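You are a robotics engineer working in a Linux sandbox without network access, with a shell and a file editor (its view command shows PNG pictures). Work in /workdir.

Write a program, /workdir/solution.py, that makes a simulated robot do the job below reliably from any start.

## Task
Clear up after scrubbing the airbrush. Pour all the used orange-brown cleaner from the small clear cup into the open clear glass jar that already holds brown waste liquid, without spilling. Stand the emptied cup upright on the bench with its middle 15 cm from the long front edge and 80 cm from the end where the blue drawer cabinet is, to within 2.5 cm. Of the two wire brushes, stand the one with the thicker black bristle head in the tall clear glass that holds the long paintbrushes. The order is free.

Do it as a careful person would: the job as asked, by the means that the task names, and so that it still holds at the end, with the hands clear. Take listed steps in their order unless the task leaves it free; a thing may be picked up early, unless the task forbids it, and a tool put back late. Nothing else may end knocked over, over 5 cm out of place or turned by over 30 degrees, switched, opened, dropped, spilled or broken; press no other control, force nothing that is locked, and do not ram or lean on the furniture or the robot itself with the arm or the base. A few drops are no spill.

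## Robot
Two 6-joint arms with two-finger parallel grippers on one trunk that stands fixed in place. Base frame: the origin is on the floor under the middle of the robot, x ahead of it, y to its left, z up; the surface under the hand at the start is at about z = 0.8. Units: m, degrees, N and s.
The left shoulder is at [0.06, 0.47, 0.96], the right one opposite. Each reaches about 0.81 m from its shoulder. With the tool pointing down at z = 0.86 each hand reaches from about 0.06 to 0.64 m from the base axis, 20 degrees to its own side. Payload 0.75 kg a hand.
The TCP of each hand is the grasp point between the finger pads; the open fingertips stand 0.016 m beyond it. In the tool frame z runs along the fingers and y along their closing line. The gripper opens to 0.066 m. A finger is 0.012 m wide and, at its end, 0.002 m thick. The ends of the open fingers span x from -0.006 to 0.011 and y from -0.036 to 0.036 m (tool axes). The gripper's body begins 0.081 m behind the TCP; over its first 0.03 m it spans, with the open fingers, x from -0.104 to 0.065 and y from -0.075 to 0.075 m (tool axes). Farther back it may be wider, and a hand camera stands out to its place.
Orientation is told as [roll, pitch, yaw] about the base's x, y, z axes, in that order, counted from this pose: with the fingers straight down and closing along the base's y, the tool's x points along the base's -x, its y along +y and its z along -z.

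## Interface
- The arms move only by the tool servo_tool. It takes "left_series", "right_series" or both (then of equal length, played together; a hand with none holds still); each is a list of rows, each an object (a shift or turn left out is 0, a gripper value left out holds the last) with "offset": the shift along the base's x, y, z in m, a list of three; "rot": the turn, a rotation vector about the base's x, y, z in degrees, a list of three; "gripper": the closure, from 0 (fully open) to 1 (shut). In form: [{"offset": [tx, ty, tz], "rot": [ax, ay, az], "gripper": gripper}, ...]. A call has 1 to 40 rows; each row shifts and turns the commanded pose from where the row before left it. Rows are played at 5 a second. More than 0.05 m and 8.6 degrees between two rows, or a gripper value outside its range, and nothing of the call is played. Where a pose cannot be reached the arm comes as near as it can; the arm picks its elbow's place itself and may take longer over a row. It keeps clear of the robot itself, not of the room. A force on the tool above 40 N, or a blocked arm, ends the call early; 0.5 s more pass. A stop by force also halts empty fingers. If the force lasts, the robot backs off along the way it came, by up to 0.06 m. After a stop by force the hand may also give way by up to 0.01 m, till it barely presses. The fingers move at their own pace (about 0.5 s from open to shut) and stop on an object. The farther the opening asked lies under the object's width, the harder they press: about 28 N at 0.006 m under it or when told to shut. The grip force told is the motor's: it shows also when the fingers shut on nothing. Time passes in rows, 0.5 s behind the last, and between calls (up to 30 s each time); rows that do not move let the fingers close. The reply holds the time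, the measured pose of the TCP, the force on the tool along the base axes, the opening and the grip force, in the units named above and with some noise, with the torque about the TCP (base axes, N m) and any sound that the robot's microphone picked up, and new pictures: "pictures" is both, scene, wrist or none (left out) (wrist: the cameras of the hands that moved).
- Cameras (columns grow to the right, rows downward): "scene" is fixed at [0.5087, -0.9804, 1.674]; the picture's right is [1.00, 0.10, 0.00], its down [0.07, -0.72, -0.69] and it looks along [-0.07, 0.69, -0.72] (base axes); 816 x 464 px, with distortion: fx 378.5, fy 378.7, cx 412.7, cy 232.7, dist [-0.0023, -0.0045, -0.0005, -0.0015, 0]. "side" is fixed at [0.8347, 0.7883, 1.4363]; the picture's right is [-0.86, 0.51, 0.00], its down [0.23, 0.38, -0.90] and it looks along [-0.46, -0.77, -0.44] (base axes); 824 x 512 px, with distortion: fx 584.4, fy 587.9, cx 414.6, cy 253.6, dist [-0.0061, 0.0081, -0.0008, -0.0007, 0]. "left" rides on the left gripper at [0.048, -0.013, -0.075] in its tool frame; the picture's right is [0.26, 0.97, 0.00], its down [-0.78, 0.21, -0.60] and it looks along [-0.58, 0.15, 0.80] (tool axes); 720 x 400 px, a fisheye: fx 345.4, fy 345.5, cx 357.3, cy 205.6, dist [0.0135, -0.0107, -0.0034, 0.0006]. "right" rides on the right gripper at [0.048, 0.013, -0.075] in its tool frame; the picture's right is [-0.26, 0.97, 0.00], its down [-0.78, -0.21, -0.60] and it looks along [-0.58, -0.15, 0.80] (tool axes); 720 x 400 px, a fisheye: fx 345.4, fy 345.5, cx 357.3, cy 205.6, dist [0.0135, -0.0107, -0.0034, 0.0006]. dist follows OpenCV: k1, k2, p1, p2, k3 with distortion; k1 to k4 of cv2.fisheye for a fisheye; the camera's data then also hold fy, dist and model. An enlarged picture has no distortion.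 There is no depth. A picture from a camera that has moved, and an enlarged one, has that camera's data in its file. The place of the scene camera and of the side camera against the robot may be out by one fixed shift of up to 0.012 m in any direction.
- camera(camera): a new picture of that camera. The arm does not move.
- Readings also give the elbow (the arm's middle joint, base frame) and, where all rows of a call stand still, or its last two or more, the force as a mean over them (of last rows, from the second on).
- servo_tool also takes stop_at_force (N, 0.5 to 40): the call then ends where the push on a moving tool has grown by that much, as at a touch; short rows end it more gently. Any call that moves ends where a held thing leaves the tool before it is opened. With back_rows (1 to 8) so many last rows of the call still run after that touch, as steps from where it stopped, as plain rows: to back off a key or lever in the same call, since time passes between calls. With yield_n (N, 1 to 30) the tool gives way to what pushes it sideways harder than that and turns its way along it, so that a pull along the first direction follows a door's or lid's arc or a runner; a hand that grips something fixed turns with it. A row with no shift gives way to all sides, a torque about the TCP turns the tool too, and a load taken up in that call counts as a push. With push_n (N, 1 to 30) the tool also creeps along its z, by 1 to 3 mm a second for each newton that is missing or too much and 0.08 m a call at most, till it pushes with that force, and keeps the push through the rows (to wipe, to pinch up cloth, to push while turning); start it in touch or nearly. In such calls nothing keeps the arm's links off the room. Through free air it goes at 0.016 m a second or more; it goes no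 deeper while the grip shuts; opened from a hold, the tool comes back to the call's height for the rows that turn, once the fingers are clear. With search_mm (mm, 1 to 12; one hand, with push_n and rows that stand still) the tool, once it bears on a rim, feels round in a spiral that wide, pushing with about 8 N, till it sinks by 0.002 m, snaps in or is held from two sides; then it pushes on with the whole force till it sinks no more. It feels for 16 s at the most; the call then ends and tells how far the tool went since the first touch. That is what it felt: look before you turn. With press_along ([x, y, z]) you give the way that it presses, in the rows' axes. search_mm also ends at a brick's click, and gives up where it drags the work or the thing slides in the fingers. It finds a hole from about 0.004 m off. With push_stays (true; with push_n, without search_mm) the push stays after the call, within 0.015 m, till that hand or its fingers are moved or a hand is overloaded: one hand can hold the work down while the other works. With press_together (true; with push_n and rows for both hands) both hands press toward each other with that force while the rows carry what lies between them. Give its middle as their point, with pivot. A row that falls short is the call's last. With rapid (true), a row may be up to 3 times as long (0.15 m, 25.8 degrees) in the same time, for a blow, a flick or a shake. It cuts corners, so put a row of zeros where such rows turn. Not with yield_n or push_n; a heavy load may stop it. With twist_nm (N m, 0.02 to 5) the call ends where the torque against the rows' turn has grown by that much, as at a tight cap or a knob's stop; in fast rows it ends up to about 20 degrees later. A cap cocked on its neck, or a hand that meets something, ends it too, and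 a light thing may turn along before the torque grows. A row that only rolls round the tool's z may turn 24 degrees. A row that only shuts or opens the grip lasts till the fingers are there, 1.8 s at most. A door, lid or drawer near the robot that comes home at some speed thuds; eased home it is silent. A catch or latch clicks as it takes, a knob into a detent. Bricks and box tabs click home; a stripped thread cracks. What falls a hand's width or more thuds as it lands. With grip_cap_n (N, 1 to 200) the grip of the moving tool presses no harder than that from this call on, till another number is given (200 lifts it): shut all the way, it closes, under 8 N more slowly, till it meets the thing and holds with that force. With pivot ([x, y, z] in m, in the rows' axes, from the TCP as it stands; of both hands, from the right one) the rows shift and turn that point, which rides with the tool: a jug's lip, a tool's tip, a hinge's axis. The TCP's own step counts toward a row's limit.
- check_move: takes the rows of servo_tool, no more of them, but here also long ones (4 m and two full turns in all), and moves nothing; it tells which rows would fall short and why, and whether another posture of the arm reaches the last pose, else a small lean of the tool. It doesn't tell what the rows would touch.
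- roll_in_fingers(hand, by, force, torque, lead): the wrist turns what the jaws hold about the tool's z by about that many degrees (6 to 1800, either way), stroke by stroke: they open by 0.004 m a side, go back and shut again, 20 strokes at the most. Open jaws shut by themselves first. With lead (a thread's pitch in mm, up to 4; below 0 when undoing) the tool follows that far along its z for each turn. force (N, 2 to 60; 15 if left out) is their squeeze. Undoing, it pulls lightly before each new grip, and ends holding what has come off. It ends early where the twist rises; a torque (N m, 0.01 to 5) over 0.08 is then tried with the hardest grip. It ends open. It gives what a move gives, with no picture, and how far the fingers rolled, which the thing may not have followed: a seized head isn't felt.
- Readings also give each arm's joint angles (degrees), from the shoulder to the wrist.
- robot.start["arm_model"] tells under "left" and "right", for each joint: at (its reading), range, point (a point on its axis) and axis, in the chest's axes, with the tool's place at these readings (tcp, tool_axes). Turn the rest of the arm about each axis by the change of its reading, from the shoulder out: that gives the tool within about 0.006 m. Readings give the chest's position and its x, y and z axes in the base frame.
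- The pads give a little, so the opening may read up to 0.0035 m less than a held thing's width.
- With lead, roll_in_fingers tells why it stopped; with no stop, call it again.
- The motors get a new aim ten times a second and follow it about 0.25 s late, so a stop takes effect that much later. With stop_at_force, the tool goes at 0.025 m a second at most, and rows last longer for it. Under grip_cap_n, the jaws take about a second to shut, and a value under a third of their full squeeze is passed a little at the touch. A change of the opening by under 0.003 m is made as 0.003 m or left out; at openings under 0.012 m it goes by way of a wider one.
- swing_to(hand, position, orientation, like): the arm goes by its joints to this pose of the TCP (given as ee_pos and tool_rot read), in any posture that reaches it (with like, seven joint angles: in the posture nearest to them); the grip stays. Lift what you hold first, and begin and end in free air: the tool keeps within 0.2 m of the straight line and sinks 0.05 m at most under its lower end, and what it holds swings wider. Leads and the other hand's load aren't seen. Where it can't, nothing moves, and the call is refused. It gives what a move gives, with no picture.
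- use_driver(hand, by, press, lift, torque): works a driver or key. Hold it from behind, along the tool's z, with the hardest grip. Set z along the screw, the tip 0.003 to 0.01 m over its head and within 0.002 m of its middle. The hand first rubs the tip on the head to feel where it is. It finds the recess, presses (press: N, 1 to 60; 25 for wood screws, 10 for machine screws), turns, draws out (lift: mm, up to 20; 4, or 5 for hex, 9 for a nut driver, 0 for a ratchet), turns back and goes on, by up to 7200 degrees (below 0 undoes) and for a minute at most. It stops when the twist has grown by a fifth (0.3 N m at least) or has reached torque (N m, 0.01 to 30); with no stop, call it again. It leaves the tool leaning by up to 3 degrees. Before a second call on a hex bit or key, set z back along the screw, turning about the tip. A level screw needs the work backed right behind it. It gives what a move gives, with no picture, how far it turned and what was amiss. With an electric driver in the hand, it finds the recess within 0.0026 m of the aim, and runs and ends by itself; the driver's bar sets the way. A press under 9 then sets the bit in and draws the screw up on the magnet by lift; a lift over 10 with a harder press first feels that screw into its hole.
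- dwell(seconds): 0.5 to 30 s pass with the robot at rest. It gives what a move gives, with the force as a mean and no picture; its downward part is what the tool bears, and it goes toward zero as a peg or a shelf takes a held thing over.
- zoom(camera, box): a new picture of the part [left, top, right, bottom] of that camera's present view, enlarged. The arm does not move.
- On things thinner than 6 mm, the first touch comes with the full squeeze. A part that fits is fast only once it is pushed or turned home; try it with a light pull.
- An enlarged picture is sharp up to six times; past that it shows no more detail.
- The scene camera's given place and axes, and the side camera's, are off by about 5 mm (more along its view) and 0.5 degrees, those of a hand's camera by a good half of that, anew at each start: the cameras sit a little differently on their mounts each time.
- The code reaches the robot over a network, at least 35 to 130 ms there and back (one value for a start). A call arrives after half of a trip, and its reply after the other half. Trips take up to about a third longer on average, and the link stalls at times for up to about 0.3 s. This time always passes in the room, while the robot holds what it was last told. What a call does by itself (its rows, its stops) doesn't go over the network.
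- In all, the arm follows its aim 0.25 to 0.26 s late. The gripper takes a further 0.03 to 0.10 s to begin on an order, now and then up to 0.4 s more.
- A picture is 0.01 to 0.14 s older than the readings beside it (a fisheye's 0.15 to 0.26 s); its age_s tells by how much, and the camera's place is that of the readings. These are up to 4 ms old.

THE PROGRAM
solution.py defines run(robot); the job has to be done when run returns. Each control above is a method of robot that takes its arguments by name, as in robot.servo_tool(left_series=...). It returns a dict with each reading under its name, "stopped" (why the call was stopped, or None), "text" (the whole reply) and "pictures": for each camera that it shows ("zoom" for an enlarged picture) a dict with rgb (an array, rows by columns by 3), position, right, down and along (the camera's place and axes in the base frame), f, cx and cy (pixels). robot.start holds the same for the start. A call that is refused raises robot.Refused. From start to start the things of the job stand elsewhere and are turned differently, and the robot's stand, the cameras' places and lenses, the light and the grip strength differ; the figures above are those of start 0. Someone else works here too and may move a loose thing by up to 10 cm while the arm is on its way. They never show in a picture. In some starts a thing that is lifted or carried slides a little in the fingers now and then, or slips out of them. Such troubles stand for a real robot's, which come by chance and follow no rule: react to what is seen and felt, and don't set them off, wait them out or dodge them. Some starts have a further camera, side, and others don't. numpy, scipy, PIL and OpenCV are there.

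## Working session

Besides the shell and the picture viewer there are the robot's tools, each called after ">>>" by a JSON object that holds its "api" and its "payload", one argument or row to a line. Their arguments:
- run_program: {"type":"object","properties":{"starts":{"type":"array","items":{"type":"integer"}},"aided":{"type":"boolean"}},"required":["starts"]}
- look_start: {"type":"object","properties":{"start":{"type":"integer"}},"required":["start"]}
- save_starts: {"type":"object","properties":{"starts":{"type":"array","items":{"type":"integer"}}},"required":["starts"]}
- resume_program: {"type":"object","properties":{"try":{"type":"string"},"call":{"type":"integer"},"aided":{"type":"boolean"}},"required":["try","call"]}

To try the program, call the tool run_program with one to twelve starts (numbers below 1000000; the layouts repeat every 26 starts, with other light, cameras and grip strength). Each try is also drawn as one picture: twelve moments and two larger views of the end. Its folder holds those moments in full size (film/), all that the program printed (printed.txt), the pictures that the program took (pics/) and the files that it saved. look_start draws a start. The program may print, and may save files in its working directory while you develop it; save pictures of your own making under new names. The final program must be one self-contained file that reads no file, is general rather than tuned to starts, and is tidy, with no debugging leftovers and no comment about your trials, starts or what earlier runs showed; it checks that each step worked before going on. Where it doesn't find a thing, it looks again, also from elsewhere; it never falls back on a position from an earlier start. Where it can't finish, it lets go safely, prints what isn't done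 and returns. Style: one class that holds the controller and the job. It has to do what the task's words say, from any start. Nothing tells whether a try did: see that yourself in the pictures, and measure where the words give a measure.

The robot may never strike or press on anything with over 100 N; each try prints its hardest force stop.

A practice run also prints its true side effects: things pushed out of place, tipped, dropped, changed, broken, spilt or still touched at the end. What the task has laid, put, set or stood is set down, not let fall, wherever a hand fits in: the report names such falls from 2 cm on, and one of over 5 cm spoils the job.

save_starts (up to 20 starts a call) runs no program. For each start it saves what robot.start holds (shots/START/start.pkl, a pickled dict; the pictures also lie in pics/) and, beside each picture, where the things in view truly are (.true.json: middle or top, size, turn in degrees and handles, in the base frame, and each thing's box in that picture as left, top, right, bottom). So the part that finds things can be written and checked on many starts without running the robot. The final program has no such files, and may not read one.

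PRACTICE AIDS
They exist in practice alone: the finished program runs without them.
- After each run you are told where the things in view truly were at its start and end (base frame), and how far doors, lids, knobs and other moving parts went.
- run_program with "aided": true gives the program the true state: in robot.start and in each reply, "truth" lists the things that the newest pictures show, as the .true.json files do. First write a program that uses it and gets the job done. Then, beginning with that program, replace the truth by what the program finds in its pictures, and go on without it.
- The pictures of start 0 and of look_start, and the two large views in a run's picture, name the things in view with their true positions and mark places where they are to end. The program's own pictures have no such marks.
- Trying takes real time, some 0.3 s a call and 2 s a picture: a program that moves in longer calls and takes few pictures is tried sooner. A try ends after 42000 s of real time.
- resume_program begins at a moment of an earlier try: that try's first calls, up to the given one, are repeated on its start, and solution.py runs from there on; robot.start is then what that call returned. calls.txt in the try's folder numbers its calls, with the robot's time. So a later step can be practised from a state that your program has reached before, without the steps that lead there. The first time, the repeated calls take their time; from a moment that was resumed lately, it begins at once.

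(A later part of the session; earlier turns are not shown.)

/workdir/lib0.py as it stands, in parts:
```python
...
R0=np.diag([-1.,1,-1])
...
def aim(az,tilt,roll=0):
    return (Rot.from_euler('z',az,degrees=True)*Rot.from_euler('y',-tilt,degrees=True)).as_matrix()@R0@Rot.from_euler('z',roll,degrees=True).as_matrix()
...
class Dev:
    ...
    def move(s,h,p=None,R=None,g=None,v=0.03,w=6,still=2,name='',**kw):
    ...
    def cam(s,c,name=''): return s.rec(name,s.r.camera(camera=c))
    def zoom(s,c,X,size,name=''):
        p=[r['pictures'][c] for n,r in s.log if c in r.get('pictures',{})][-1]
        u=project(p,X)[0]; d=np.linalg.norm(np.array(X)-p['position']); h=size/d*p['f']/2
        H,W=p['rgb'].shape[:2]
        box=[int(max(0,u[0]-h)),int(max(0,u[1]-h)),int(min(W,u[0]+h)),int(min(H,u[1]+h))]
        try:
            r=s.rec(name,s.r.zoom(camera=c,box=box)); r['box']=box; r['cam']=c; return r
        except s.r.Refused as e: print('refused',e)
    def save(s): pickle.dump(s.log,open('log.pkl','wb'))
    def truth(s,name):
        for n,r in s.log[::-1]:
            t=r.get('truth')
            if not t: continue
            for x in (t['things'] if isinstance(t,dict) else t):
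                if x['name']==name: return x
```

View /workdir/v/a.png

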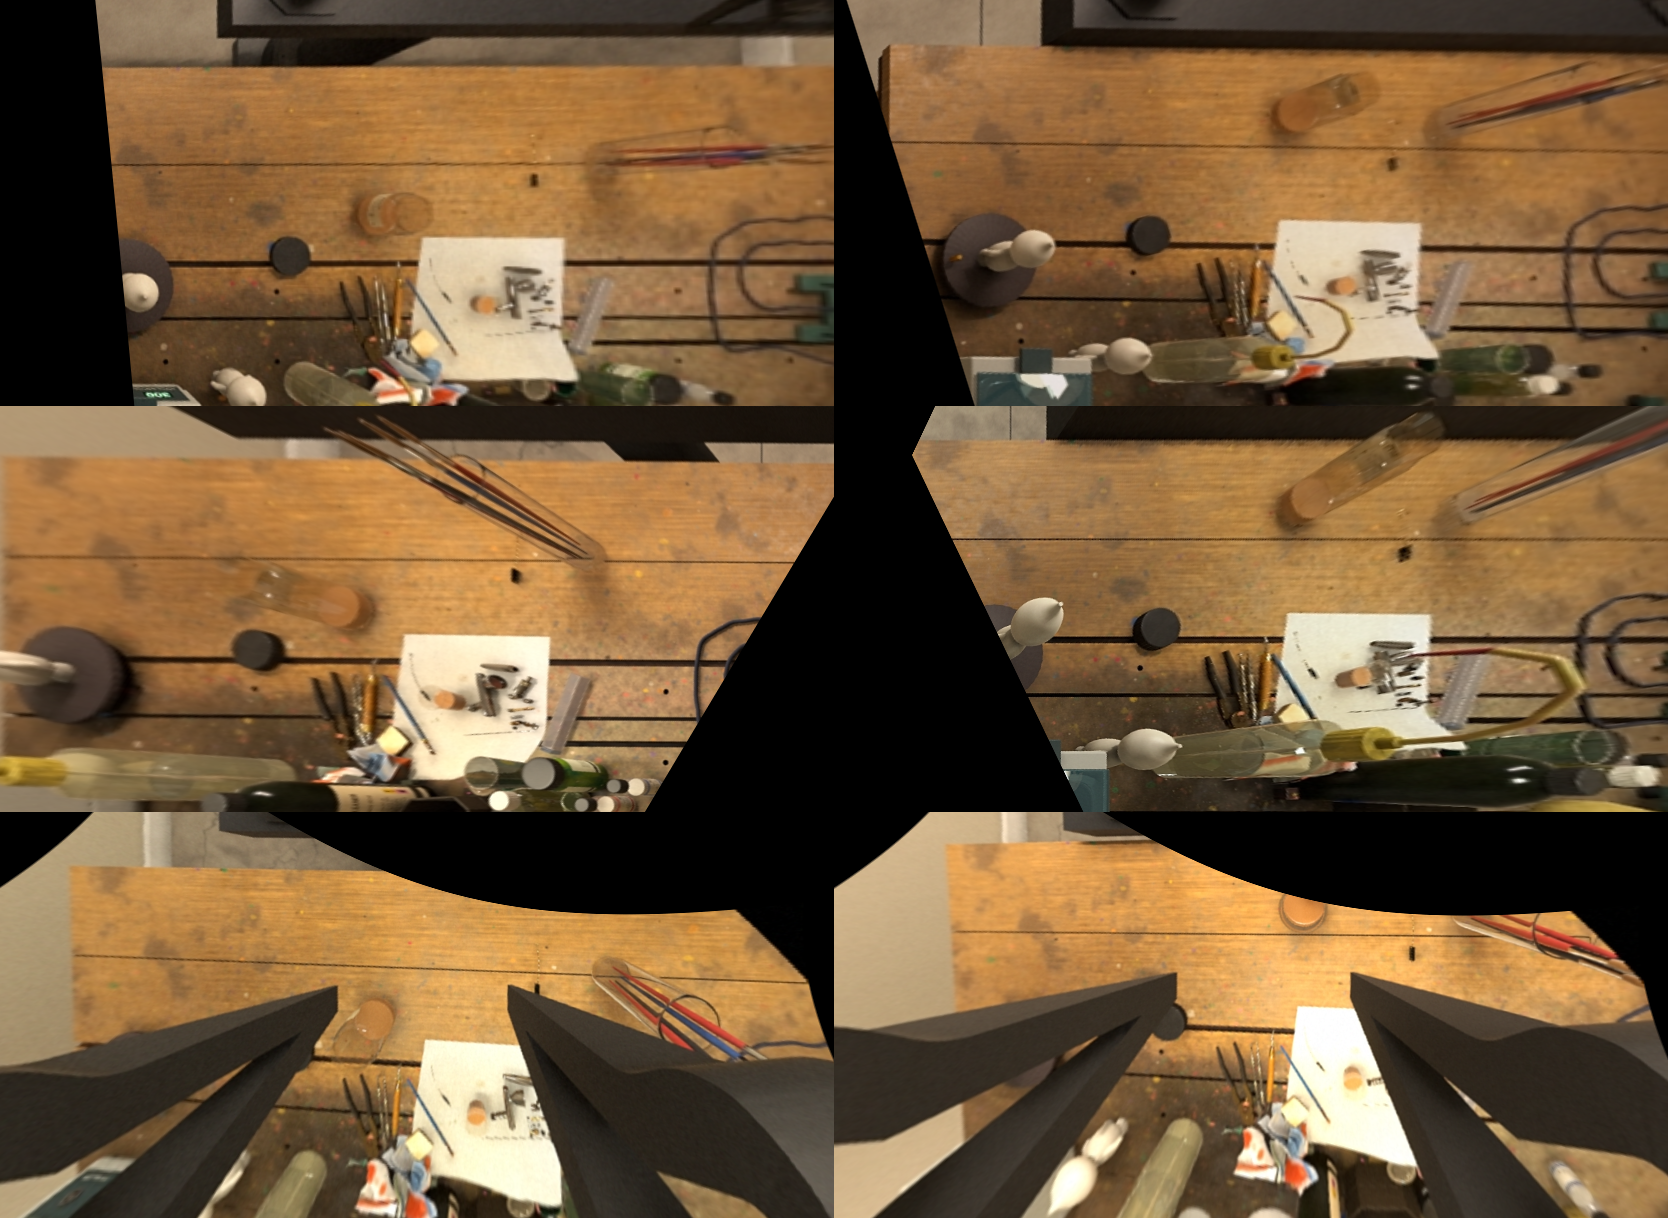

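```bash
cd /workdir; cat > exp2.py <<'E'
def run(robot):
    d=Dev(robot)
    try:
        d.move('left',[.3,.47,1.15],aim(0,0),name='park',still=4,pictures='wrist')
        d.move('right',[.25,-.55,1.15],aim(0,0),name='park',still=4,pictures='wrist')
        for c in ('scene','side'):
            d.cam(c,'full')
            for X in ([.45,-.6,.8],[.45,-.2,.8],[.45,.15,.8]): d.zoom(c,X,.4,'tile')
        for n,sz in (('small plastic cup',.12),('waste jar',.16),('tall glass',.3),('big cleaning brush',.14)):
            for c in ('scene','side'):
                r=d.zoom(c,d.truth(n)['centre'],sz,n)
        P=[([.3,-.65,1.1],0,-10,0),([.35,-.45,1.12],0,-15,0),([.35,-.25,1.12],0,-15,0),([.45,-.25,1.08],20,-10,0),([.4,-.35,1.05],60,0,0),([.4,-.35,1.05],110,0,0),([.45,-.35,1.05],160,0,0),([.4,-.35,1.05],-50,0,0),([.4,-.3,1.05],-90,20,0),([.4,-.35,1.02],-90,45,0),([.4,-.35,1.02],-90,0,0),([.4,-.35,1.02],-90,-40,0),([.4,-.35,1.02],-90,-70,0),([.4,-.35,1.05],0,0,0),([.4,-.35,1.02],90,45,0),([.4,-.35,1.02],90,-40,0),([.3,-.5,.92],0,0,0),([.3,-.5,.86],0,0,0),([.3,-.5,1.0],0,20,0),([.25,-.55,1.15],0,0,0)]
        for i,(p,az,t,ro) in enumerate(P):
            d.move('right',p,aim(az,t,ro),name='p%d'%i,pictures='wrist',still=4)
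        for i,(p,az,t,ro) in enumerate([([.35,.3,1.12],0,-15,0),([.35,.15,1.12],-20,-10,0),([.35,.15,1.12],-90,10,0),([.38,.05,1.12],-60,25,0),([.3,.47,1.15],0,0,0)]):
            d.move('left',p,aim(az,t,ro),name='l%d'%i,pictures='wrist',still=4)
    finally: d.save()
E
cat lib0.py exp2.py > solution.py
```

```text
(no output)
```

>>> {"api": "run_program", "payload": {
  "starts": [4,7,13],
  "aided": true
}}

```text
start 4: the program ran to its end; ended at 79 s after 43 calls; force stops 0; side effects: none; picture: runs/004_start4/film.png
truly, at the start (base frame, m): small plastic cup middle [0.617, -0.102, 0.816], turned -90.0 degrees; waste jar middle [0.436, -0.242, 0.847], turned -148.0 degrees; front bench strip top [0.33, -0.1, 0.8], turned -90.0 degrees; big cleaning brush middle [0.362, 0.0, 0.804], turned -90.0 degrees; tall glass middle [0.433, 0.252, 0.875], turned 72.0 degrees; art brush middle [0.415, 0.244, 0.924], turned 166.0 degrees; art brush middle [0.411, 0.256, 0.926], turned 169.0 degrees; art brush middle [0.422, 0.27, 0.926], turned 121.0 degrees; art brush middle [0.433, 0.273, 0.926], turned 90.0 degrees
truly, at the end (base frame, m): small plastic cup middle [0.617, -0.102, 0.816], turned -90.0 degrees; waste jar middle [0.436, -0.242, 0.847], turned -148.0 degrees; front bench strip top [0.33, -0.1, 0.8], turned -90.0 degrees; big cleaning brush middle [0.362, 0.0, 0.804], turned -90.0 degrees; tall glass middle [0.433, 0.252, 0.875], turned 72.0 degrees; art brush middle [0.422, 0.27, 0.926], turned 121.0 degrees; art brush middle [0.433, 0.273, 0.926], turned 90.0 degrees; art brush middle [0.411, 0.256, 0.926], turned 169.0 degrees; art brush middle [0.415, 0.244, 0.924], turned 166.0 degrees; spray trigger middle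 [0.625, 0.5, 0.897], slid to -0.0 (shut 0.0, open 0.003); whole airbrush middle [0.614, 0.5, 0.877], turned -90.0 degrees; blank toy head middle [0.58, -0.735, 0.914], turned -90.0 degrees; waste jar cap middle [0.53, -0.44, 0.806], turned -90.0 degrees; air hose middle [0.595, 0.498, 0.813]
truly, parts that move: spray trigger slides from 0 (shut) to 3 (open) mm: -0 at the start, -0 to -0 on the way, -0 at the end; turntable plate turns from 0 (shut) to 360 (open) degrees: 0 at the start, 0 to 0 on the way, 0 at the end; pliers handle turns from 0 (shut) to 28 (open) degrees: -0 at the start, -0 to -0 on the way, -0 at the end
F [-13.4, -3.2, -4.9] w 0.066 0.1 q [17.2, 10.2, 0.0, 78.4, -0.3, 93.4, -142.9] None
p7 t 32.0 err [40.7  0.2 -7. ] [  -3.9   -0.6 -116.9] F [18.1, 6.1, 5.5] w 0.066 0.1 q [18.1, 9.7, 0.0, 80.9, -1.3, 92.3, -175.0] None
p8 t 35.0 err [37.4 -1.4  2.3] [  -2.6  -39.4 -109.3] F [-14.7, -11.1, -7.0] w 0.066 0.1 q [32.0, 18.8, 0.0, 68.6, -17.2, 105.1, -124.2] None
p9 t 37.4 err [38.4 -0.4  5.2] [ -1.5 -82.1 -82.5] F [2.1, 0.1, 4.0] w 0.066 0.0 q [34.4, 22.1, 0.0, 77.6, -37.1, 107.2, -121.4] None
p10 t 40.5 err [38.9  0.3 -6.6] [  -4.2    0.2 -116.4] F [17.2, 6.5, 4.3] w 0.066 0.0 q [18.0, 10.1, 0.0, 86.0, -0.7, 87.3, -135.6] None
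p11 t 43.3 err [39.6 -0.8 -2.9] [ -3.1  75.6 -89.9] F [11.2, 0.0, 1.4] w 0.066 0.0 q [-0.8, 7.4, 0.0, 97.5, 39.2, 81.2, -162.7] None
p12 t 44.9 err [39.1 -0.3  7.5] [ -8.9 105.3 -51.3] F [2.0, -0.2, 4.2] w 0.066 0.1 q [-7.3, 9.3, 0.0, 102.6, 56.8, 85.1, -175.3] None
p13 t 45.7 err [ 37.4   0.2 -23.6] [ 20.1 -73.2 138.9] F [-14.3, 2.5, -2.3] w 0.066 0.0 q [-6.7, 9.7, 0.0, 101.5, 55.2, 86.0, -175.3] None
p14 t 46.6 err [37.6  0.3  6.7] [ 11.6 -48.1  42.7] F [-13.9, 1.7, -2.5] w 0.066 0.1 q [-6.7, 9.9, 0.0, 101.2, 55.2, 86.4, -175.3] None
p15 t 51.0 err [38.8  0.3  7.9] [11.8 39.7 52.6] F [-14.4, -9.5, -5.6] w 0.066 0.1 q [29.0, 17.6, 0.0, 77.2, -23.7, 102.1, -127.5] None
p16 t 55.8 err [38.5  2.7  6.2] [ -3.1 -10.5  65.5] F [12.6, -1.3, 0.8] w 0.066 0.1 q [-8.7, -14.4, 0.0, 132.8, 5.4, 52.3, -77.5] None
p17 t 57.9 err [38.8  1.8 13. ] [ -4.1 -11.6  65.2] F [0.4, -0.5, 5.9] w 0.066 0.0 q [-8.9, -8.2, 0.0, 139.2, 7.0, 38.4, -79.3] None
p18 t 60.3 err [37.3  2.3  1.7] [-24.9 -10.1  60.5] F [4.0, 0.9, -7.8] w 0.066 0.1 q [-12.1, -32.0, 0.0, 135.6, 11.8, 48.6, -83.8] None
p19 t 63.0 err [38.7  3.4  8.7] [ -3.6 -11.6  64.9] F [-6.4, 4.7, -10.8] w 0.066 0.2 q [-24.6, -25.3, 0.0, 96.3, 7.5, 100.1, -87.9] None
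l0 t 65.6 err [-0.9  4.7  3.4] [-0.7 -0.2  0.4] F [-13.6, 7.1, -9.8] w 0.066 0.0 q [25.6, 4.7, 0.0, 73.4, 7.8, 114.9, 28.3] None
l1 t 68.0 err [-1.3  4.6  2.1] [-0.7  0.4  0.7] F [-16.4, 16.5, -14.9] w 0.066 0.1 q [45.1, 24.6, 0.0, 43.8, 6.0, 120.3, 28.3] None
l2 t 72.0 err [ 3.  -0.6 -9.3] [ 1.3  2.6 -0.2] F [12.2, -12.5, 6.2] w 0.066 0.1 q [43.9, 13.3, 0.0, 63.2, 8.2, 99.2, -44.5] None
l3 t 74.7 err [-0.6  4.6  0.6] [ 0.3  1.3 -0.7] F [-11.6, 15.3, -9.2] w 0.066 0.0 q [50.5, 19.1, 0.0, 55.7, 5.1, 81.7, -9.7] None
l4 t 79.1 err [3.7 2.2 0.4] [-1.4  1.   0.1] F [4.6, -2.3, -2.6] w 0.066 0.1 q [-1.7, -18.7, 0.0, 91.9, 1.4, 107.9, -1.2] None

start 7: the program ran to its end; ended at 78 s after 43 calls; force stops 0; side effects: none; picture: runs/004_start7/film.png
truly, at the start (base frame, m): small plastic cup middle [0.667, -0.102, 0.816], turned -90.0 degrees; waste jar middle [0.447, -0.288, 0.847], turned 156.0 degrees; front bench strip top [0.38, -0.1, 0.8], turned -90.0 degrees; big cleaning brush middle [0.412, 0.0, 0.804], turned -90.0 degrees; tall glass middle [0.498, 0.24, 0.875], turned -55.0 degrees; art brush middle [0.515, 0.227, 0.926], turned -37.0 degrees; art brush middle [0.52, 0.238, 0.926], turned -6.0 degrees; art brush middle [0.502, 0.259, 0.924], turned 39.0 degrees; art brush middle [0.514, 0.255, 0.926], turned 42.0 degrees
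truly, at the end (base frame, m): small plastic cup middle [0.667, -0.102, 0.816], turned -90.0 degrees; waste jar middle [0.447, -0.288, 0.847], turned 156.0 degrees; front bench strip top [0.38, -0.1, 0.8], turned -90.0 degrees; big cleaning brush middle [0.412, 0.0, 0.804], turned -90.0 degrees; tall glass middle [0.498, 0.24, 0.875], turned -55.0 degrees; art brush middle [0.502, 0.259, 0.924], turned 39.0 degrees; art brush middle [0.514, 0.255, 0.926], turned 42.0 degrees; art brush middle [0.515, 0.227, 0.926], turned -37.0 degrees
truly, parts that move: turntable plate turns from 0 (shut) to 360 (open) degrees: 0 at the start, 0 to 0 on the way, 0 at the end; pliers handle turns from 0 (shut) to 28 (open) degrees: -0 at the start, -0 to -0 on the way, -0 at the end; spray trigger slides from 0 (shut) to 3 (open) mm: -0 at the start, -0 to -0 on the way, -0 at the end
7.3] w 0.0659 0.1 q [17.2, 10.2, 0.0, 78.7, -0.1, 92.9, -142.8] None
p7 t 31.6 err [40.1  1.2 -7.4] [  -3.6   -0.5 -116.9] F [17.9, 5.4, 7.6] w 0.0659 0.1 q [18.2, 9.5, 0.0, 81.2, -1.0, 92.0, -174.9] None
p8 t 34.6 err [36.3  0.3  2.1] [  -2.2  -39.4 -109.2] F [-11.9, -8.5, -6.1] w 0.0659 0.0 q [32.3, 18.6, 0.0, 68.8, -17.1, 104.8, -124.0] None
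p9 t 37.0 err [36.9  1.9  4.7] [ -1.6 -81.8 -82.5] F [0.1, -1.4, 3.8] w 0.0659 0.1 q [34.7, 22.1, 0.0, 77.6, -36.8, 107.4, -121.2] None
p10 t 40.0 err [37.8  2.5 -7.2] [  -3.8    0.3 -116.5] F [14.7, 5.7, 2.4] w 0.0659 0.1 q [18.2, 9.9, 0.0, 86.4, -0.6, 86.9, -135.2] None
p11 t 42.8 err [38.2  1.3 -2.7] [ -2.9  75.3 -89.8] F [11.3, 0.5, 3.4] w 0.0659 0.1 q [-0.5, 7.0, 0.0, 98.0, 39.2, 80.7, -162.6] None
p12 t 44.5 err [38.7  2.4  6.4] [ -9.1 105.3 -51.4] F [2.2, 1.1, 5.4] w 0.0659 0.0 q [-6.8, 9.2, 0.0, 102.7, 56.8, 84.7, -175.1] None
p13 t 45.3 err [ 36.9   1.4 -23.9] [ 19.8 -73.3 138.9] F [-13.7, 0.8, -3.0] w 0.0659 0.1 q [-6.6, 9.4, 0.0, 101.9, 55.3, 85.6, -175.4] None
p14 t 46.1 err [36.8  1.6  6.7] [ 11.8 -48.2  42.9] F [-15.3, 1.6, -3.9] w 0.0659 0.1 q [-6.5, 9.8, 0.0, 101.3, 55.2, 86.3, -175.4] None
p15 t 50.5 err [36.9  2.7  6.9] [11.8 39.6 52.5] F [-15.0, -10.5, -5.4] w 0.0659 0.1 q [29.4, 17.5, 0.0, 77.7, -23.6, 102.0, -126.8] None
p16 t 55.3 err [37.5  3.9  5.9] [ -3.1 -10.4  65.4] F [11.4, -0.2, -1.5] w 0.0659 0.0 q [-8.4, -14.5, 0.0, 133.0, 5.3, 52.4, -76.9] None
p17 t 57.3 err [38.2  3.9 11.5] [ -3.9 -11.4  65.3] F [1.6, 0.5, 7.4] w 0.0659 0.1 q [-8.5, -8.1, 0.0, 139.4, 6.9, 38.3, -79.1] None
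p18 t 59.7 err [35.1  4.8  0.1] [-25.  -10.1  60.6] F [2.9, 1.1, -9.2] w 0.0659 0.2 q [-11.3, -32.4, 0.0, 136.2, 11.2, 48.4, -82.8] None
p19 t 62.3 err [36.2  5.   7.4] [ -3.5 -11.1  65.2] F [-4.7, 3.8, -8.8] w 0.0659 0.0 q [-24.1, -25.7, 0.0, 96.7, 6.9, 100.3, -87.7] None
l0 t 65.0 err [-2.2  5.3  6.2] [-0.7 -0.4  0.5] F [-14.3, 8.0, -10.3] w 0.0659 0.1 q [25.6, 4.4, 0.0, 73.2, 7.7, 115.2, 28.5] None
l1 t 67.4 err [-1.8  2.9  2.7] [-0.8  0.1  0.5] F [-17.5, 18.7, -16.3] w 0.0659 0.1 q [45.4, 24.7, 0.0, 43.4, 5.8, 120.3, 28.4] None
l2 t 71.4 err [ 1.9 -0.5 -9. ] [1.4 3.  0.1] F [16.1, -16.7, 11.0] w 0.0659 0.0 q [43.9, 13.4, 0.0, 63.1, 8.3, 99.5, -44.1] None
l3 t 74.0 err [-2.5  4.9  1.3] [-0.1  1.3 -0.4] F [-12.3, 16.5, -11.1] w 0.0659 0.2 q [50.6, 18.5, 0.0, 56.5, 5.2, 81.1, -9.4] None
l4 t 78.4 err [0.6 2.9 2.4] [-1.2  0.9  0. ] F [5.0, -1.3, -0.6] w 0.0659 0.0 q [-1.7, -19.2, 0.0, 91.9, 1.2, 108.3, -1.3] None

start 13: the program ran to its end; ended at 77 s after 43 calls; force stops 0; side effects: none; picture: runs/004_start13/film.png
truly, at the start (base frame, m): small plastic cup middle [0.617, -0.102, 0.816], turned -90.0 degrees; waste jar middle [0.309, -0.184, 0.847], turned -134.0 degrees; front bench strip top [0.33, -0.1, 0.8], turned -90.0 degrees; big cleaning brush middle [0.362, 0.0, 0.804], turned -90.0 degrees; tall glass middle [0.321, 0.094, 0.875], turned -80.0 degrees; art brush middle [0.331, 0.075, 0.926], turned -62.0 degrees; spray trigger middle [0.625, 0.5, 0.897], slid to -0.0 (shut 0.0, open 0.003); art brush middle [0.34, 0.083, 0.926], turned -30.0 degrees; whole airbrush middle [0.614, 0.5, 0.877], turned -90.0 degrees; art brush middle [0.342, 0.101, 0.926], turned 18.0 degrees; art brush middle [0.333, 0.11, 0.924], turned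 15.0 degrees; air hose middle [0.595, 0.498, 0.813]; airbrush stand middle [0.625, 0.51, 0.846], turned -90.0 degrees; regulator knob middle [0.791, 0.45, 0.984], turned to 0.0 degrees (shut 0.0, open 280.0); compressor power key middle [0.786, 0.581, 0.965], slid to -0.0 (shut 0.0, open 0.002); small cleaning brush middle [0.574, -0.167, 0.803], turned -51.0 degrees
truly, at the end (base frame, m): small plastic cup middle [0.617, -0.102, 0.816], turned -90.0 degrees; waste jar middle [0.309, -0.184, 0.847], turned -134.0 degrees; front bench strip top [0.33, -0.1, 0.8], turned -90.0 degrees; big cleaning brush middle [0.362, 0.0, 0.804], turned -90.0 degrees; tall glass middle [0.321, 0.094, 0.875], turned -80.0 degrees; art brush middle [0.333, 0.11, 0.924], turned 15.0 degrees; whole airbrush middle [0.614, 0.5, 0.877], turned -90.0 degrees; art brush middle [0.342, 0.101, 0.926], turned 18.0 degrees; blank toy head middle [0.58, -0.735, 0.914], turned -90.0 degrees; waste jar cap middle [0.53, -0.44, 0.806], turned -90.0 degrees; art brush middle [0.34, 0.083, 0.926], turned -30.0 degrees; air hose middle [0.595, 0.498, 0.813]; art brush middle [0.331, 0.075, 0.926], turned -62.0 degrees
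truly, parts that move: spray trigger slides from 0 (shut) to 3 (open) mm: -0 at the start, -0 to -0 on the way, -0 at the end; regulator knob turns from 0 (shut) to 280 (open) degrees: 0 at the start, 0 to 0 on the way, 0 at the end; compressor power key slides from 0 (shut) to 2 (open) mm: -0 at the start, -0 to -0 on the way, -0 at the end; turntable plate turns from 0 (shut) to 360 (open) degrees: 0 at the start, 0 to 0 on the way, 0 at the end; pliers handle turns from 0 (shut) to 28 (open) degrees: -0 at the start, -0 to -0 on the way, -0 at the end; soft side of the wash bottle slides from 0 (shut) to 5 (open) mm: -0 at the start, -0 to -0 on the way, -0 at the end
] w 0.0661 0.1 q [17.1, 10.0, 0.0, 78.6, 0.0, 93.1, -142.8] None
p7 t 29.6 err [39.3  0.4 -8.4] [  -3.7   -0.  -117. ] F [12.2, 2.3, 1.3] w 0.0661 0.0 q [18.0, 9.6, 0.0, 81.4, -0.7, 92.1, -175.0] None
p8 t 32.6 err [36.  -1.5  1.6] [  -2.3  -39.3 -109.4] F [-14.6, -10.2, -7.9] w 0.0661 0.1 q [32.0, 18.4, 0.0, 69.2, -17.0, 104.6, -124.0] None
p9 t 35.1 err [36.6  0.1  4.6] [ -1.3 -81.8 -82.7] F [0.2, 0.2, 3.6] w 0.0661 0.0 q [34.5, 21.8, 0.0, 78.0, -36.8, 107.0, -121.2] None
p10 t 38.1 err [38.4  0.2 -8.3] [  -4.4    0.5 -116.7] F [17.5, 5.6, 3.1] w 0.0661 0.1 q [17.9, 10.2, 0.0, 86.2, -0.5, 87.3, -135.4] None
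p11 t 40.9 err [38.  -0.6 -4.3] [ -3.1  75.8 -89.8] F [11.0, 0.8, 1.1] w 0.0661 0.2 q [-0.9, 7.2, 0.0, 98.0, 39.4, 81.0, -162.8] None
p12 t 42.5 err [37.4  0.5  6.9] [ -9.4 105.3 -51.3] F [-0.1, 1.0, 4.2] w 0.0661 0.0 q [-7.1, 9.2, 0.0, 102.7, 56.6, 85.2, -175.2] None
p13 t 43.3 err [ 36.9   0.  -23.2] [ 20.  -73.4 138.6] F [-13.4, 1.8, -1.5] w 0.0661 0.0 q [-6.9, 9.4, 0.0, 101.8, 55.4, 85.9, -175.3] None
p14 t 44.1 err [37.1  0.2  8.3] [ 11.7 -48.4  42.6] F [-13.7, 1.6, -2.7] w 0.0661 0.2 q [-6.8, 9.7, 0.0, 101.3, 55.4, 86.4, -175.5] None
p15 t 48.5 err [37.3  1.3  8.3] [12.  39.4 52.5] F [-10.5, -7.0, -2.6] w 0.0661 0.1 q [29.2, 17.3, 0.0, 77.6, -23.5, 101.9, -127.0] None
p16 t 53.4 err [37.1  2.2  4. ] [ -3.  -10.3  65.6] F [13.4, -1.4, -1.9] w 0.0661 0.1 q [-8.8, -14.3, 0.0, 133.1, 5.3, 52.1, -77.5] None
p17 t 55.4 err [37.3  2.2 12.1] [ -4.  -11.4  65.2] F [-0.1, 0.3, 7.8] w 0.0661 0.1 q [-8.8, -8.3, 0.0, 139.4, 6.8, 38.4, -79.2] None
p18 t 57.8 err [35.1  2.5  0.5] [-24.6 -10.1  60.2] F [5.2, 1.1, -9.7] w 0.0661 0.0 q [-12.1, -32.3, 0.0, 136.0, 11.9, 48.7, -83.6] None
p19 t 60.4 err [36.4  4.1  8.3] [ -3.7 -11.6  65.3] F [-5.2, 3.5, -9.5] w 0.0661 0.0 q [-24.6, -25.7, 0.0, 96.6, 7.3, 100.1, -88.3] None
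l0 t 63.0 err [-1.3  1.3  1.4] [ 0.4 -0.8 -0.1] F [-13.0, 6.6, -10.0] w 0.0661 0.1 q [26.7, 4.8, 0.0, 73.5, 6.6, 114.5, 28.6] None
l1 t 65.5 err [-1.3  0.2  0.7] [ 0.2 -0.6  0.4] F [-14.9, 16.2, -13.7] w 0.0661 0.0 q [46.1, 25.5, 0.0, 42.4, 4.6, 120.7, 28.5] None
l2 t 69.5 err [  1.6  -4.1 -12.3] [0.9 1.7 0. ] F [14.1, -14.2, 10.1] w 0.0661 0.0 q [44.5, 12.8, 0.0, 64.6, 7.7, 97.4, -44.0] None
l3 t 72.1 err [-3.1  1.8 -2.2] [-0.   0.3 -0.1] F [-9.9, 14.5, -7.7] w 0.0661 0.1 q [51.4, 18.3, 0.0, 57.7, 4.0, 79.5, -8.7] None
l4 t 76.5 err [ 2.4 -1.3 -2.9] [-0.3  0.5 -0.1] F [4.4, -1.5, -2.2] w 0.0661 0.1 q [0.0, -19.5, 0.0, 93.2, 0.3, 106.8, 0.0] None
```

```bash
cd /workdir
cat > reg.py <<'E'
import numpy as np, cv2, pickle, time
from scipy.spatial.transform import Rotation as Rot
Z=.8
class View:
    def __init__(s,p,pivot=None):
        s.rgb=p['rgb'];s.pos=np.array(p['position'],float)
        s.R=Rot.from_matrix(np.array([p['right'],p['down'],p['along']]).T).as_matrix()
        s.f=np.array([p['f'],p.get('fy',p['f'])]);s.c=np.array([p['cx'],p['cy']]);s.d=p.get('dist');s.fish=p.get('model')=='fisheye'
        s.pos0,s.R0=s.pos.copy(),s.R.copy(); s.hand=pivot is not None
        s.pivot=s.pos.copy() if pivot is None else np.array(pivot); s.e=np.zeros(6)
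    def set(s,e):
        s.e=np.array(e);D=Rot.from_rotvec(e[:3]).as_matrix()
        s.R=D@s.R0;s.pos=s.pivot+e[3:]+D@(s.pos0-s.pivot)
    def project(s,X):
        c=(X-s.pos)@s.R;d=s.d
        if s.fish:
            r=np.hypot(c[...,0],c[...,1])+1e-12; th=np.minimum(np.arctan2(r,c[...,2]),1.5); t2=th*th
            xy=c[...,:2]*(th*(1+t2*(d[0]+t2*(d[1]+t2*(d[2]+t2*d[3]))))/r)[...,None]
        else:
            xy=np.clip(c[...,:2]/np.maximum(c[...,2:],1e-4),-2.2,2.2) if d is not None else c[...,:2]/np.maximum(c[...,2:],1e-4)
            if d is not None:
                x,y=xy[...,0],xy[...,1]
                r2=x*x+y*y;k=1+np.minimum(r2,2)*(d[0]+np.minimum(r2,2)*d[1])
                xy=np.stack([x*k+2*d[2]*x*y+d[3]*(r2+2*x*x),y*k+d[2]*(r2+2*y*y)+2*d[3]*x*y],-1)
        return xy*s.f+s.c
    def ortho(s,G,res):
        uv=s.project(G).astype(np.float32)
        H,W=s.rgb.shape[:2]
        ok=(uv[...,0]>1)&(uv[...,0]<W-2)&(uv[...,1]>1)&(uv[...,1]<H-2)
        d=G-s.pos;dist=np.linalg.norm(d,axis=-1)
        fine=dist/s.f[0]; coarse=fine*dist/np.abs(d[...,2])
        im=cv2.remap(s.rgb,uv,None,cv2.INTER_LINEAR)
        for k in (2,4):
            m=res>k*fine*.75
            if (m&ok).any(): im[m]=cv2.remap(cv2.GaussianBlur(s.rgb,(0,0),k*.4),uv,None,cv2.INTER_LINEAR)[m]
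        return im,ok,coarse
def grid(x0,x1,y0,y1,res):
    X,Y=np.meshgrid(np.arange(x0,x1,res),np.arange(y0,y1,res),indexing='ij')
    return np.stack([X,Y,np.full(X.shape,Z)],-1)
def wood(im):
    f=im.astype(np.float32)+1
    return (f[...,0]>1.45*f[...,2])&(f[...,0]>1.08*f[...,1])&(f[...,0]<1.75*f[...,1])&(f[...,1]>1.12*f[...,2])&(f[...,0]>75)
def texture(v,G,res):
    im,ok,coarse=v.ortho(G,res)
    k=lambda r:cv2.getStructuringElement(cv2.MORPH_ELLIPSE,(2*int(round(r/res))+1,)*2)
    m=cv2.morphologyEx((wood(im)&ok).astype(np.uint8),cv2.MORPH_CLOSE,k(.008))
    m=cv2.erode(m&ok&(coarse<.006),k(.003)).astype(np.float32)
    L=np.log(im.astype(np.float32)+12)
    F=np.stack([L.mean(-1),3*(L[...,0]-L[...,1]),2*(L[...,1]-L[...,2])],-1)*m[...,None]
    bl=lambda sg:cv2.GaussianBlur(F,(0,0),sg)/(cv2.GaussianBlur(m,(0,0),sg)[...,None]+1e-4)
    T=np.tanh((bl(1.1)-bl(5))/.06)*m[...,None]
    return T,m,coarse
def match(A,B,G,half,reach,step,thr=.55):
    Ta,ma,_=A;Tb,mb,_=B
    n=2*half+1
    cov=cv2.blur(ma,(n,n));covb=cv2.blur(mb,(n,n))
    Tb=cv2.copyMakeBorder(Tb,reach,reach,reach,reach,cv2.BORDER_CONSTANT)
    res=G[1,0,0]-G[0,0,0];out=[]
    for i in range(half,len(G)-half,step):
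        for j in range(half,G.shape[1]-half,step):
            if cov[i,j]<.85 or covb[i,j]<.5: continue
            c=cv2.matchTemplate(Tb[i-half:i+half+1+2*reach,j-half:j+half+1+2*reach],Ta[i-half:i+half+1,j-half:j+half+1],cv2.TM_CCORR_NORMED)
            _,top,_,(b,a)=cv2.minMaxLoc(c)
            if top<thr or not(0<a<2*reach and 0<b<2*reach): continue
            w=c[a-1:a+2,b-1:b+2]
            g=np.array([w[2,1]-w[0,1],w[1,2]-w[1,0]])/2
            xy=(w[2,2]+w[0,0]-w[0,2]-w[2,0])/4
            Hs=-np.array([[w[2,1]+w[0,1]-2*top,xy],[xy,w[1,2]+w[1,0]-2*top]])
            if np.linalg.eigvalsh(Hs)[0]<.008: continue
            sub=np.clip(np.linalg.solve(Hs,g),-1,1)
            out.append((*G[i,j],*(G[i,j]+np.r_[(np.array([a,b])-reach+sub)*res,0]),top))
    return np.array(out).reshape(-1,7)
def inl(M,tol):
    if len(M)<8: return M[:0]
    H,k=cv2.findHomography(M[:,:2],M[:,3:5],cv2.RANSAC,tol)
    return M[k.ravel()>0] if H is not None and k.sum()>=8 else M[:0]
def hit(v,rays):
    d=rays@v.R.T;t=(Z-v.pos[2])/d[:,2];X=v.pos+d*t[:,None]
    P=np.zeros((len(d),2,3));P[:,0,0]=P[:,1,1]=1;P[:,:,2]=-d[:,:2]/d[:,2:]
    arm=X-(v.pivot+v.e[3:])
    return X[:,:2],np.concatenate([np.cross(arm[:,None],P),P],-1)
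def adjust(V,links,sig,it=8):
    n=len(V)
    for _ in range(it):
        A=np.diag(1/np.concatenate(sig)**2);b=-np.concatenate([v.e for v in V])/np.concatenate(sig)**2;rs=[]
        for i,j,ra,rb in links:
            Xa,Ja=hit(V[i],ra);Xb,Jb=hit(V[j],rb);r=Xa-Xb;J=np.concatenate([Ja,-Jb],-1)
            e=np.linalg.norm(r,axis=1);rs.append(e)
            w=1/.0015**2/(1+(e/max(.001,1.5*np.median(e)))**2)
            ix=np.r_[6*i:6*i+6,6*j:6*j+6]
            A[np.ix_(ix,ix)]+=np.einsum('nai,naj,n->ij',J,J,w);b[ix]-=np.einsum('nai,na,n->i',J,r,w)
        d=np.linalg.solve(A,b).reshape(n,6)
        for v,x in zip(V,d): v.set(np.r_[(Rot.from_rotvec(x[:3])*Rot.from_rotvec(v.e[:3])).as_rotvec(),v.e[3:]+x[3:]])
    return np.median(np.concatenate(rs))
def link(V,i,j,M): return (i,j,(M[:,:3]-V[i].pos)@V[i].R,(M[:,3:6]-V[j].pos)@V[j].R)
def load(run):
    log=pickle.load(open(f'runs/{run}/log.pkl','rb'));V=[]
    for n,r in log:
        for c,p in r.get('pictures',{}).items():
            if c=='zoom' or n=='full': continue
            v=View(p,r[c+'_ee_pos'] if c in('left','right') else None);v.name=n+':'+c;v.r=r;v.cam=c;V.append(v)
    return V,log
if __name__=='__main__':
  import sys
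  for run in sys.argv[1:]:
    V,log=load(run);t=time.time()
    sig=[np.r_[[.07]*3,[.006]*3] if v.hand else np.r_[[.006]*3,[.008]*3] for v in V]
    G=grid(.14,.8,-1,.65,.002);T=[texture(v,G,.002) for v in V];print(time.time()-t)
    links=[]
    for i in range(1,len(V)):
        M=match(T[i],T[0],G,14,35,14);K=inl(M,.004);print(len(K),'/',len(M),end='  ')
        if len(K)>=12: links.append(link(V,i,0,K))
    print(adjust(V,links,sig),time.time()-t)
    for res,half,reach,step in((.002,14,25,20),(.001,20,5,36)):
        G=grid(.14,.8,-1,.65,res);T=[texture(v,G,res) for v in V];links=[]
        for i in range(len(V)):
            for j in range(i):
                if res>.001 and (i+j)%3: continue
                K=inl(match(T[i],T[j],G,half,reach,step,.6),1.5*res)
                if len(K)>=12: links.append(link(V,i,j,K))
        print(adjust(V,links,sig),len(links),time.time()-t)
        del T
    for i,v in enumerate(V):
        print(f'{v.name:12}',sum(len(l[2]) for l in links if i in l[:2]),np.round(np.degrees(v.e[:3]),1),np.round(v.e[3:]*1000,1),np.delete(v.r[v.cam+'_joint angles'],2).round().astype(int) if v.hand else '')
    pickle.dump([v.e for v in V],open(f'runs/{run}/e.pkl','wb'))
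E
python3 reg.py 004_start4
```

```text
1.6334483623504639
245 / 260  121 / 124  69 / 72  60 / 65  226 / 241  167 / 176  237 / 240  243 / 259  153 / 168  91 / 96  130 / 146  94 / 96  115 / 120  100 / 102  132 / 138  74 / 76  57 / 62  19 / 21  44 / 44  26 / 28  114 / 118  102 / 106  81 / 82  95 / 98  172 / 181  53 / 61  60 / 64  215 / 221  122 / 126  64 / 67  0.0006447887340712402 11.77195692062378
0.0004039966829699525 125 23.475324869155884
0.0002730851323715142 358 57.392499923706055
start:scene  946 [ 0.2 -0.5 -0. ] [-2.7 -0.3 -4.9] 
start:right  1440 [-0.5 -2.1  1.2] [ 6.5  2.8 -1.2] [ 60  10  62   0 109  60]
start:left   1068 [ 0.9  2.1 -2.8] [5.5 1.3 4.6] [ 60  19  48   0 114  60]
start:side   253 [-0.  -0.2  0.2] [-4.4 -3.2 -7.8] 
park:left    634 [-1.3  2.1 -2.7] [ 1.3 -8.   2.9] [ -1 -19  92   1 108  -1]
park:right   1341 [-1.5  0.1  1.1] [ 5.1 -0.8 -0.7] [-24 -26  97   1 110 -24]
p0:right     842 [-1.3  0.4  1.5] [ 5.1  0.3 -0.5] [-34  -5  89  -4 106 -35]
p1:right     1470 [-1.4 -0.8  1.3] [ 6.7  0.5 -1.8] [  2  -3  83   2 115   3]
p2:right     1520 [-1.  -1.6  1.1] [ 6.9  2.  -2.8] [ 32  10  66  10 116  36]
p3:right     954 [-1.2 -1.3  1.1] [ 4.9  4.2 -1.4] [ 28  27  48   3 115  10]
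p4:right     809 [-1.6 -0.9  1.8] [2.  3.6 0. ] [ 19   2  91   1  90 -41]
p5:right     1331 [-1.9 -0.7  1.9] [-1.2  1.9  0.2] [ 19   2  90   1  91 -91]
p6:right     825 [-2.3 -0.9  1.7] [-3.4 -1.4  0.1] [  17   10   78    0   93 -143]
p7:right     1040 [-2.1 -1.1  1.6] [-2.  -4.7  0.9] [  18   10   81   -1   92 -175]
p8:right     822 [-2.  -1.   1.7] [-3.1  0.7  1.7] [  32   19   69  -17  105 -124]
p9:right     767 [-2.  -0.6  2. ] [-2.   3.   2.9] [  34   22   78  -37  107 -121]
p10:right    764 [-2.2 -0.8  2. ] [-3.1 -1.1  0.5] [  18   10   86   -1   87 -136]
p11:right    742 [-2.4 -0.7  1.8] [-6.5 -2.1 -4.4] [  -1    7   98   39   81 -163]
p12:right    613 [-2.7 -0.6  1.8] [-8.4 -1.1 -7. ] [  -7    9  103   57   85 -175]
p13:right    584 [-1.9 -0.3  1.2] [-8.  -1.6 -6.5] [  -7   10  102   55   86 -175]
p14:right    590 [-2.5 -0.6  1.7] [-8.1 -0.9 -6.2] [  -7   10  101   55   86 -175]
p15:right    827 [-2.  -0.7  2. ] [-2.2  1.1  2.7] [  29   18   77  -24  102 -128]
p16:right    755 [-1.9 -0.   2.7] [0.1 3.6 1.7] [ -9 -14 133   5  52 -78]
p17:right    625 [-1.7 -0.   3. ] [-0.3  4.5  1.8] [ -9  -8 139   7  38 -79]
p18:right    625 [-2.4  0.1  2.1] [-1.   3.7  0.1] [-12 -32 136  12  49 -84]
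p19:right    1112 [-1.8  0.5  1.1] [ 0.2  2.1 -0.2] [-25 -25  96   8 100 -88]
l0:left      843 [-1.1  2.4 -2.8] [ 3.4 -2.9  4.4] [ 26   5  73   8 115  28]
l1:left      797 [-0.   2.4 -3. ] [ 3.8 -0.7  4.6] [ 45  25  44   6 120  28]
l2:left      1026 [ 0.3  1.7 -2.9] [-0.5 -0.5  3.5] [ 44  13  63   8  99 -44]
l3:left      472 [ 1.2  1.  -2.6] [0.5 0.6 2. ] [ 50  19  56   5  82 -10]
l4:left      673 [-1.3  2.1 -2.7] [ 1.6 -8.1  3.2] [ -2 -19  92   1 108  -1]
```

```bash
cd /workdir; (python3 reg.py 004_start7 003_start0 > v/r7.txt &  python3 reg.py 004_start13 > v/r13.txt; wait); grep -h "start:" v/r7.txt v/r13.txt; cat > kin.py <<'E'
import numpy as np
from scipy.spatial.transform import Rotation as Rot
USE=[0,1,3,4,5,6]
def rotv(v): return Rot.from_rotvec(v).as_matrix()
class Kin:
    def __init__(s,start,h):
        m=start['arm_model'][h];o=np.array(start['chest position'])
        s.q0=np.radians(m['at'])[USE];s.P=np.array(m['point'])[USE]+o;s.A=np.array(m['axis'])[USE];s.A/=np.linalg.norm(s.A,axis=1)[:,None]
        s.p=np.array(m['tcp'])+o;s.R=Rot.from_matrix(np.array(m['tool_axes']).T).as_matrix();s.lim=np.radians(m['range'])[USE]
    def fk(s,q,full=False):
        R=np.eye(3);t=np.zeros(3);Ps=[];As=[]
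        for P,A,d in zip(s.P,s.A,q-s.q0):
            Ps.append(R@P+t);As.append(R@A)
            D=rotv(A*d);t=t+R@(P-D@P);R=R@D
        if full: return R@s.p+t,R@s.R,np.array(Ps),np.array(As)
        return R@s.p+t,R@s.R
E
cat > t2.py <<'E'
from reg import *
from kin import *
from lib0 import toolR
from scipy.optimize import least_squares
np.set_printoptions(linewidth=200,suppress=True)
for run in ('004_start4','004_start7','004_start13','003_start0'):
    V,log=load(run);E=pickle.load(open(f'runs/{run}/e.pkl','rb'))
    for v,e in zip(V,E): v.set(e)
    K=Kin(log[0][1],'right');W=[v for v in V if v.cam=='right' and v.name!='p13:right' and v.name!='p14:right' and np.abs(v.e).max()>0]
    print(run,'fk vs read',np.round(1000*np.max([np.abs(K.fk(np.radians(v.r['right_joint angles'])[USE])[0]-v.pivot) for v in W],0),1))
    for mode in (0,1,2):
      def res(x):
        out=[]
        for v in W:
            q=np.radians(v.r['right_joint angles'])[USE];p,R,P,A=K.fk(q,True)
            ms=[(P[1]+P[2])/2,(P[2]+P[4])/2,(P[4]+p)/2];mm=[.8,.7,.8];first=[1,2,5]
            tau=np.array([sum(np.cross(c-P[j],[0,0,-9.8*m])@A[j] for c,m,f in zip(ms,mm,first) if j<=f) for j in range(6)])
            dq=x[:6]+(tau*x[12:18] if mode else 0)
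            p2,R2=K.fk(q+dq);D=R2@R.T
            Rc=D@v.R0@rotv(x[6:9]);pc=v.pivot+p2-p+D@(v.pos0-v.pivot)+R2@x[9:12]
            Gm=rotv([0,0,x[18]]);Rc=Gm@Rc;pc=Gm@(pc-[.4,-.3,.8])*(1+x[21])+[.4,-.3,.8]+np.r_[x[19:21],0]
            if mode==2: pc=pc+[0,0,x[22]]
            out.append(np.r_[Rot.from_matrix(v.R@Rc.T).as_rotvec()*200,(v.pos-pc)*1000])
        return np.r_[np.ravel(out),x/np.r_[[.05]*6,[.01]*3,[.004]*3,[.01]*6,.02,.02,.02,.02,.01]*.3]
      r=least_squares(res,np.zeros(23),loss='soft_l1');x=r.x;e=r.fun[:-23].reshape(-1,6)
      print(mode,'rms deg',np.round(np.degrees(e[:,:3].std(0)/200),2),'mm',e[:,3:].std(0).round(1),'dq',np.degrees(x[:6]).round(1),'cam',np.degrees(x[6:9]).round(1),(x[9:12]*1e3).round(1),'sag',np.degrees(x[13:17]).round(2),'g',np.degrees(x[18]).round(1),(x[19:]*1e3).round(1))
E
python3 t2.py
```

```text
start:scene  707 [-0.1 -0.   0.2] [  0.3   9.6 -11.8] 
start:right  1275 [2.4 1.1 1.5] [-4.9  1.7  0.2] [ 49   3  71   0 107  49]
start:left   496 [ 0.1  2.1 -0.4] [ 0.1  2.4 -3.6] [ 61  29  31   0 120  61]
start:side   1273 [ 0.  -0.1 -0.1] [-1.5  3.4 -7. ] 
start:scene  220 [ 0.   0.3 -0.2] [ 0.8 -6.5 -0.9] 
start:right  459 [-2.8 -1.5  1.1] [ 0.9  1.2 -1.2] [ 50   5  68   0 108  49]
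start:left   0 [0. 0. 0.] [0. 0. 0.] [  0  -2  78   0 105   0]
start:side   177 [ 0.2 -0.1  0.2] [  2.7  -0.5 -11.4] 
start:scene  810 [0.2 0.2 0.7] [ -1.2   5.8 -12.3] 
start:right  1454 [-4.3 -2.  -0.4] [12.7 -8.  -2.5] [ 50   6  67   0 108  50]
start:left   301 [ 0.1  2.1 -0.1] [1.8 2.1 0.9] [  0  -2  78   0 105   0]
start:side   944 [ 0.  -0.2  0. ] [-1.5 -6.6 -4.8] 
004_start4 fk vs read [0.4 0.6 0.5]
0 rms deg [0.13 0.07 0.08] mm [0.2 0.3 0.4] dq [ 0.6  0.1  0.  -2.1 -0.6 -0.9] cam [-0.   0.4  0.2] [-4.1  1.9 -2.7] sag [-0. -0.  0. -0.] g 0.2 [-1.6  1.2 -5.3  0. ]
1 rms deg [0.13 0.06 0.08] mm [0.3 0.3 0.4] dq [ 0.6 -0.  -0.  -2.1 -0.7 -0.8] cam [0.  0.4 0.2] [-4.1  1.9 -2.7] sag [ 0.02  0.03 -0.11 -0.14] g 0.2 [-1.3  0.9 -5.2  0. ]
2 rms deg [0.13 0.06 0.08] mm [0.2 0.3 0.4] dq [ 0.6  0.  -0.  -2.1 -0.7 -0.9] cam [0.  0.4 0.2] [-4.   1.9 -2.4] sag [ 0.02  0.04 -0.07 -0.12] g 0.2 [-1.6  0.9 -6.   1. ]
004_start7 fk vs read [0.4 0.7 0.6]
0 rms deg [0.05 0.05 0.05] mm [0.2 0.3 0.4] dq [-0.8 -0.4  0.7  2.9 -1.1 -1.6] cam [-0.3  0.1 -0. ] [ 3.   0.7 -2.5] sag [ 0.  0.  0. -0.] g -0.1 [-1.  -2.7 -5.4  0. ]
1 rms deg [0.05 0.06 0.04] mm [0.2 0.2 0.4] dq [-0.8 -0.2  0.6  2.8 -1.1 -1.6] cam [-0.3  0.1 -0. ] [ 3.   0.7 -2.5] sag [-0.02 -0.    0.03 -0.07] g -0.1 [-1.2 -2.5 -5.6  0. ]
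2 rms deg [0.05 0.05 0.04] mm [0.2 0.3 0.4] dq [-0.8 -0.3  0.6  2.8 -1.1 -1.6] cam [-0.3  0.1 -0. ] [ 3.   0.7 -2.7] sag [-0.02 -0.01  0.02 -0.08] g -0.1 [-1.1 -2.5 -5.2 -0.4]
004_start13 fk vs read [0.4 0.4 0.5]
0 rms deg [0.08 0.09 0.09] mm [1.1 0.9 1.1] dq [ 1.1  0.3 -0.4 -4.3  1.9  0.2] cam [-0.1 -0.2 -0. ] [-6.8 -0.5  1.7] sag [ 0. -0. -0. -0.] g 0.1 [ 3.4  2.2 -3.6  0. ]
1 rms deg [0.07 0.05 0.08] mm [1.1 1.  1.1] dq [ 1.1  0.  -0.4 -4.3  1.8  0.3] cam [-0.1 -0.2 -0. ] [-6.9 -0.5  1.9] sag [ 0.03  0.05  0.11 -0.23] g 0.2 [ 3.9  2.1 -2.7  0. ]
2 rms deg [0.07 0.05 0.08] mm [1.1 1.  1.1] dq [ 1.1  0.  -0.4 -4.3  1.8  0.3] cam [-0.1 -0.2 -0. ] [-6.9 -0.5  1.9] sag [ 0.03  0.05  0.11 -0.23] g 0.2 [ 3.9  2.1 -2.8  0.1]
003_start0 fk vs read [0.5 0.6 0.6]
0 rms deg [0.14 0.1  0.05] mm [0.5 0.5 0.5] dq [ 0.6  0.5 -0.3 -2.3  1.2 -1.1] cam [-0.7 -0.  -0.1] [-0.7  1.4 -0.2] sag [-0.  0.  0. -0.] g 0.0 [-1.1  3.8 -0.5  0. ]
1 rms deg [0.14 0.09 0.05] mm [0.6 0.5 0.5] dq [ 0.6  0.4  0.1 -2.3  1.1 -1.1] cam [-0.7 -0.1 -0.1] [-0.7  1.4 -0.3] sag [ 0.01 -0.09 -0.12  0.31] g 0.0 [-1.1  3.8 -0.4  0. ]
2 rms deg [0.14 0.09 0.05] mm [0.6 0.5 0.5] dq [ 0.6  0.4 -0.  -2.3  1.1 -1.1] cam [-0.7 -0.1 -0.1] [-0.7  1.6  1.1] sag [ 0.01 -0.06 -0.1   0.4 ] g 0.0 [-1.1  3.6 -0.6  1.5]
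```

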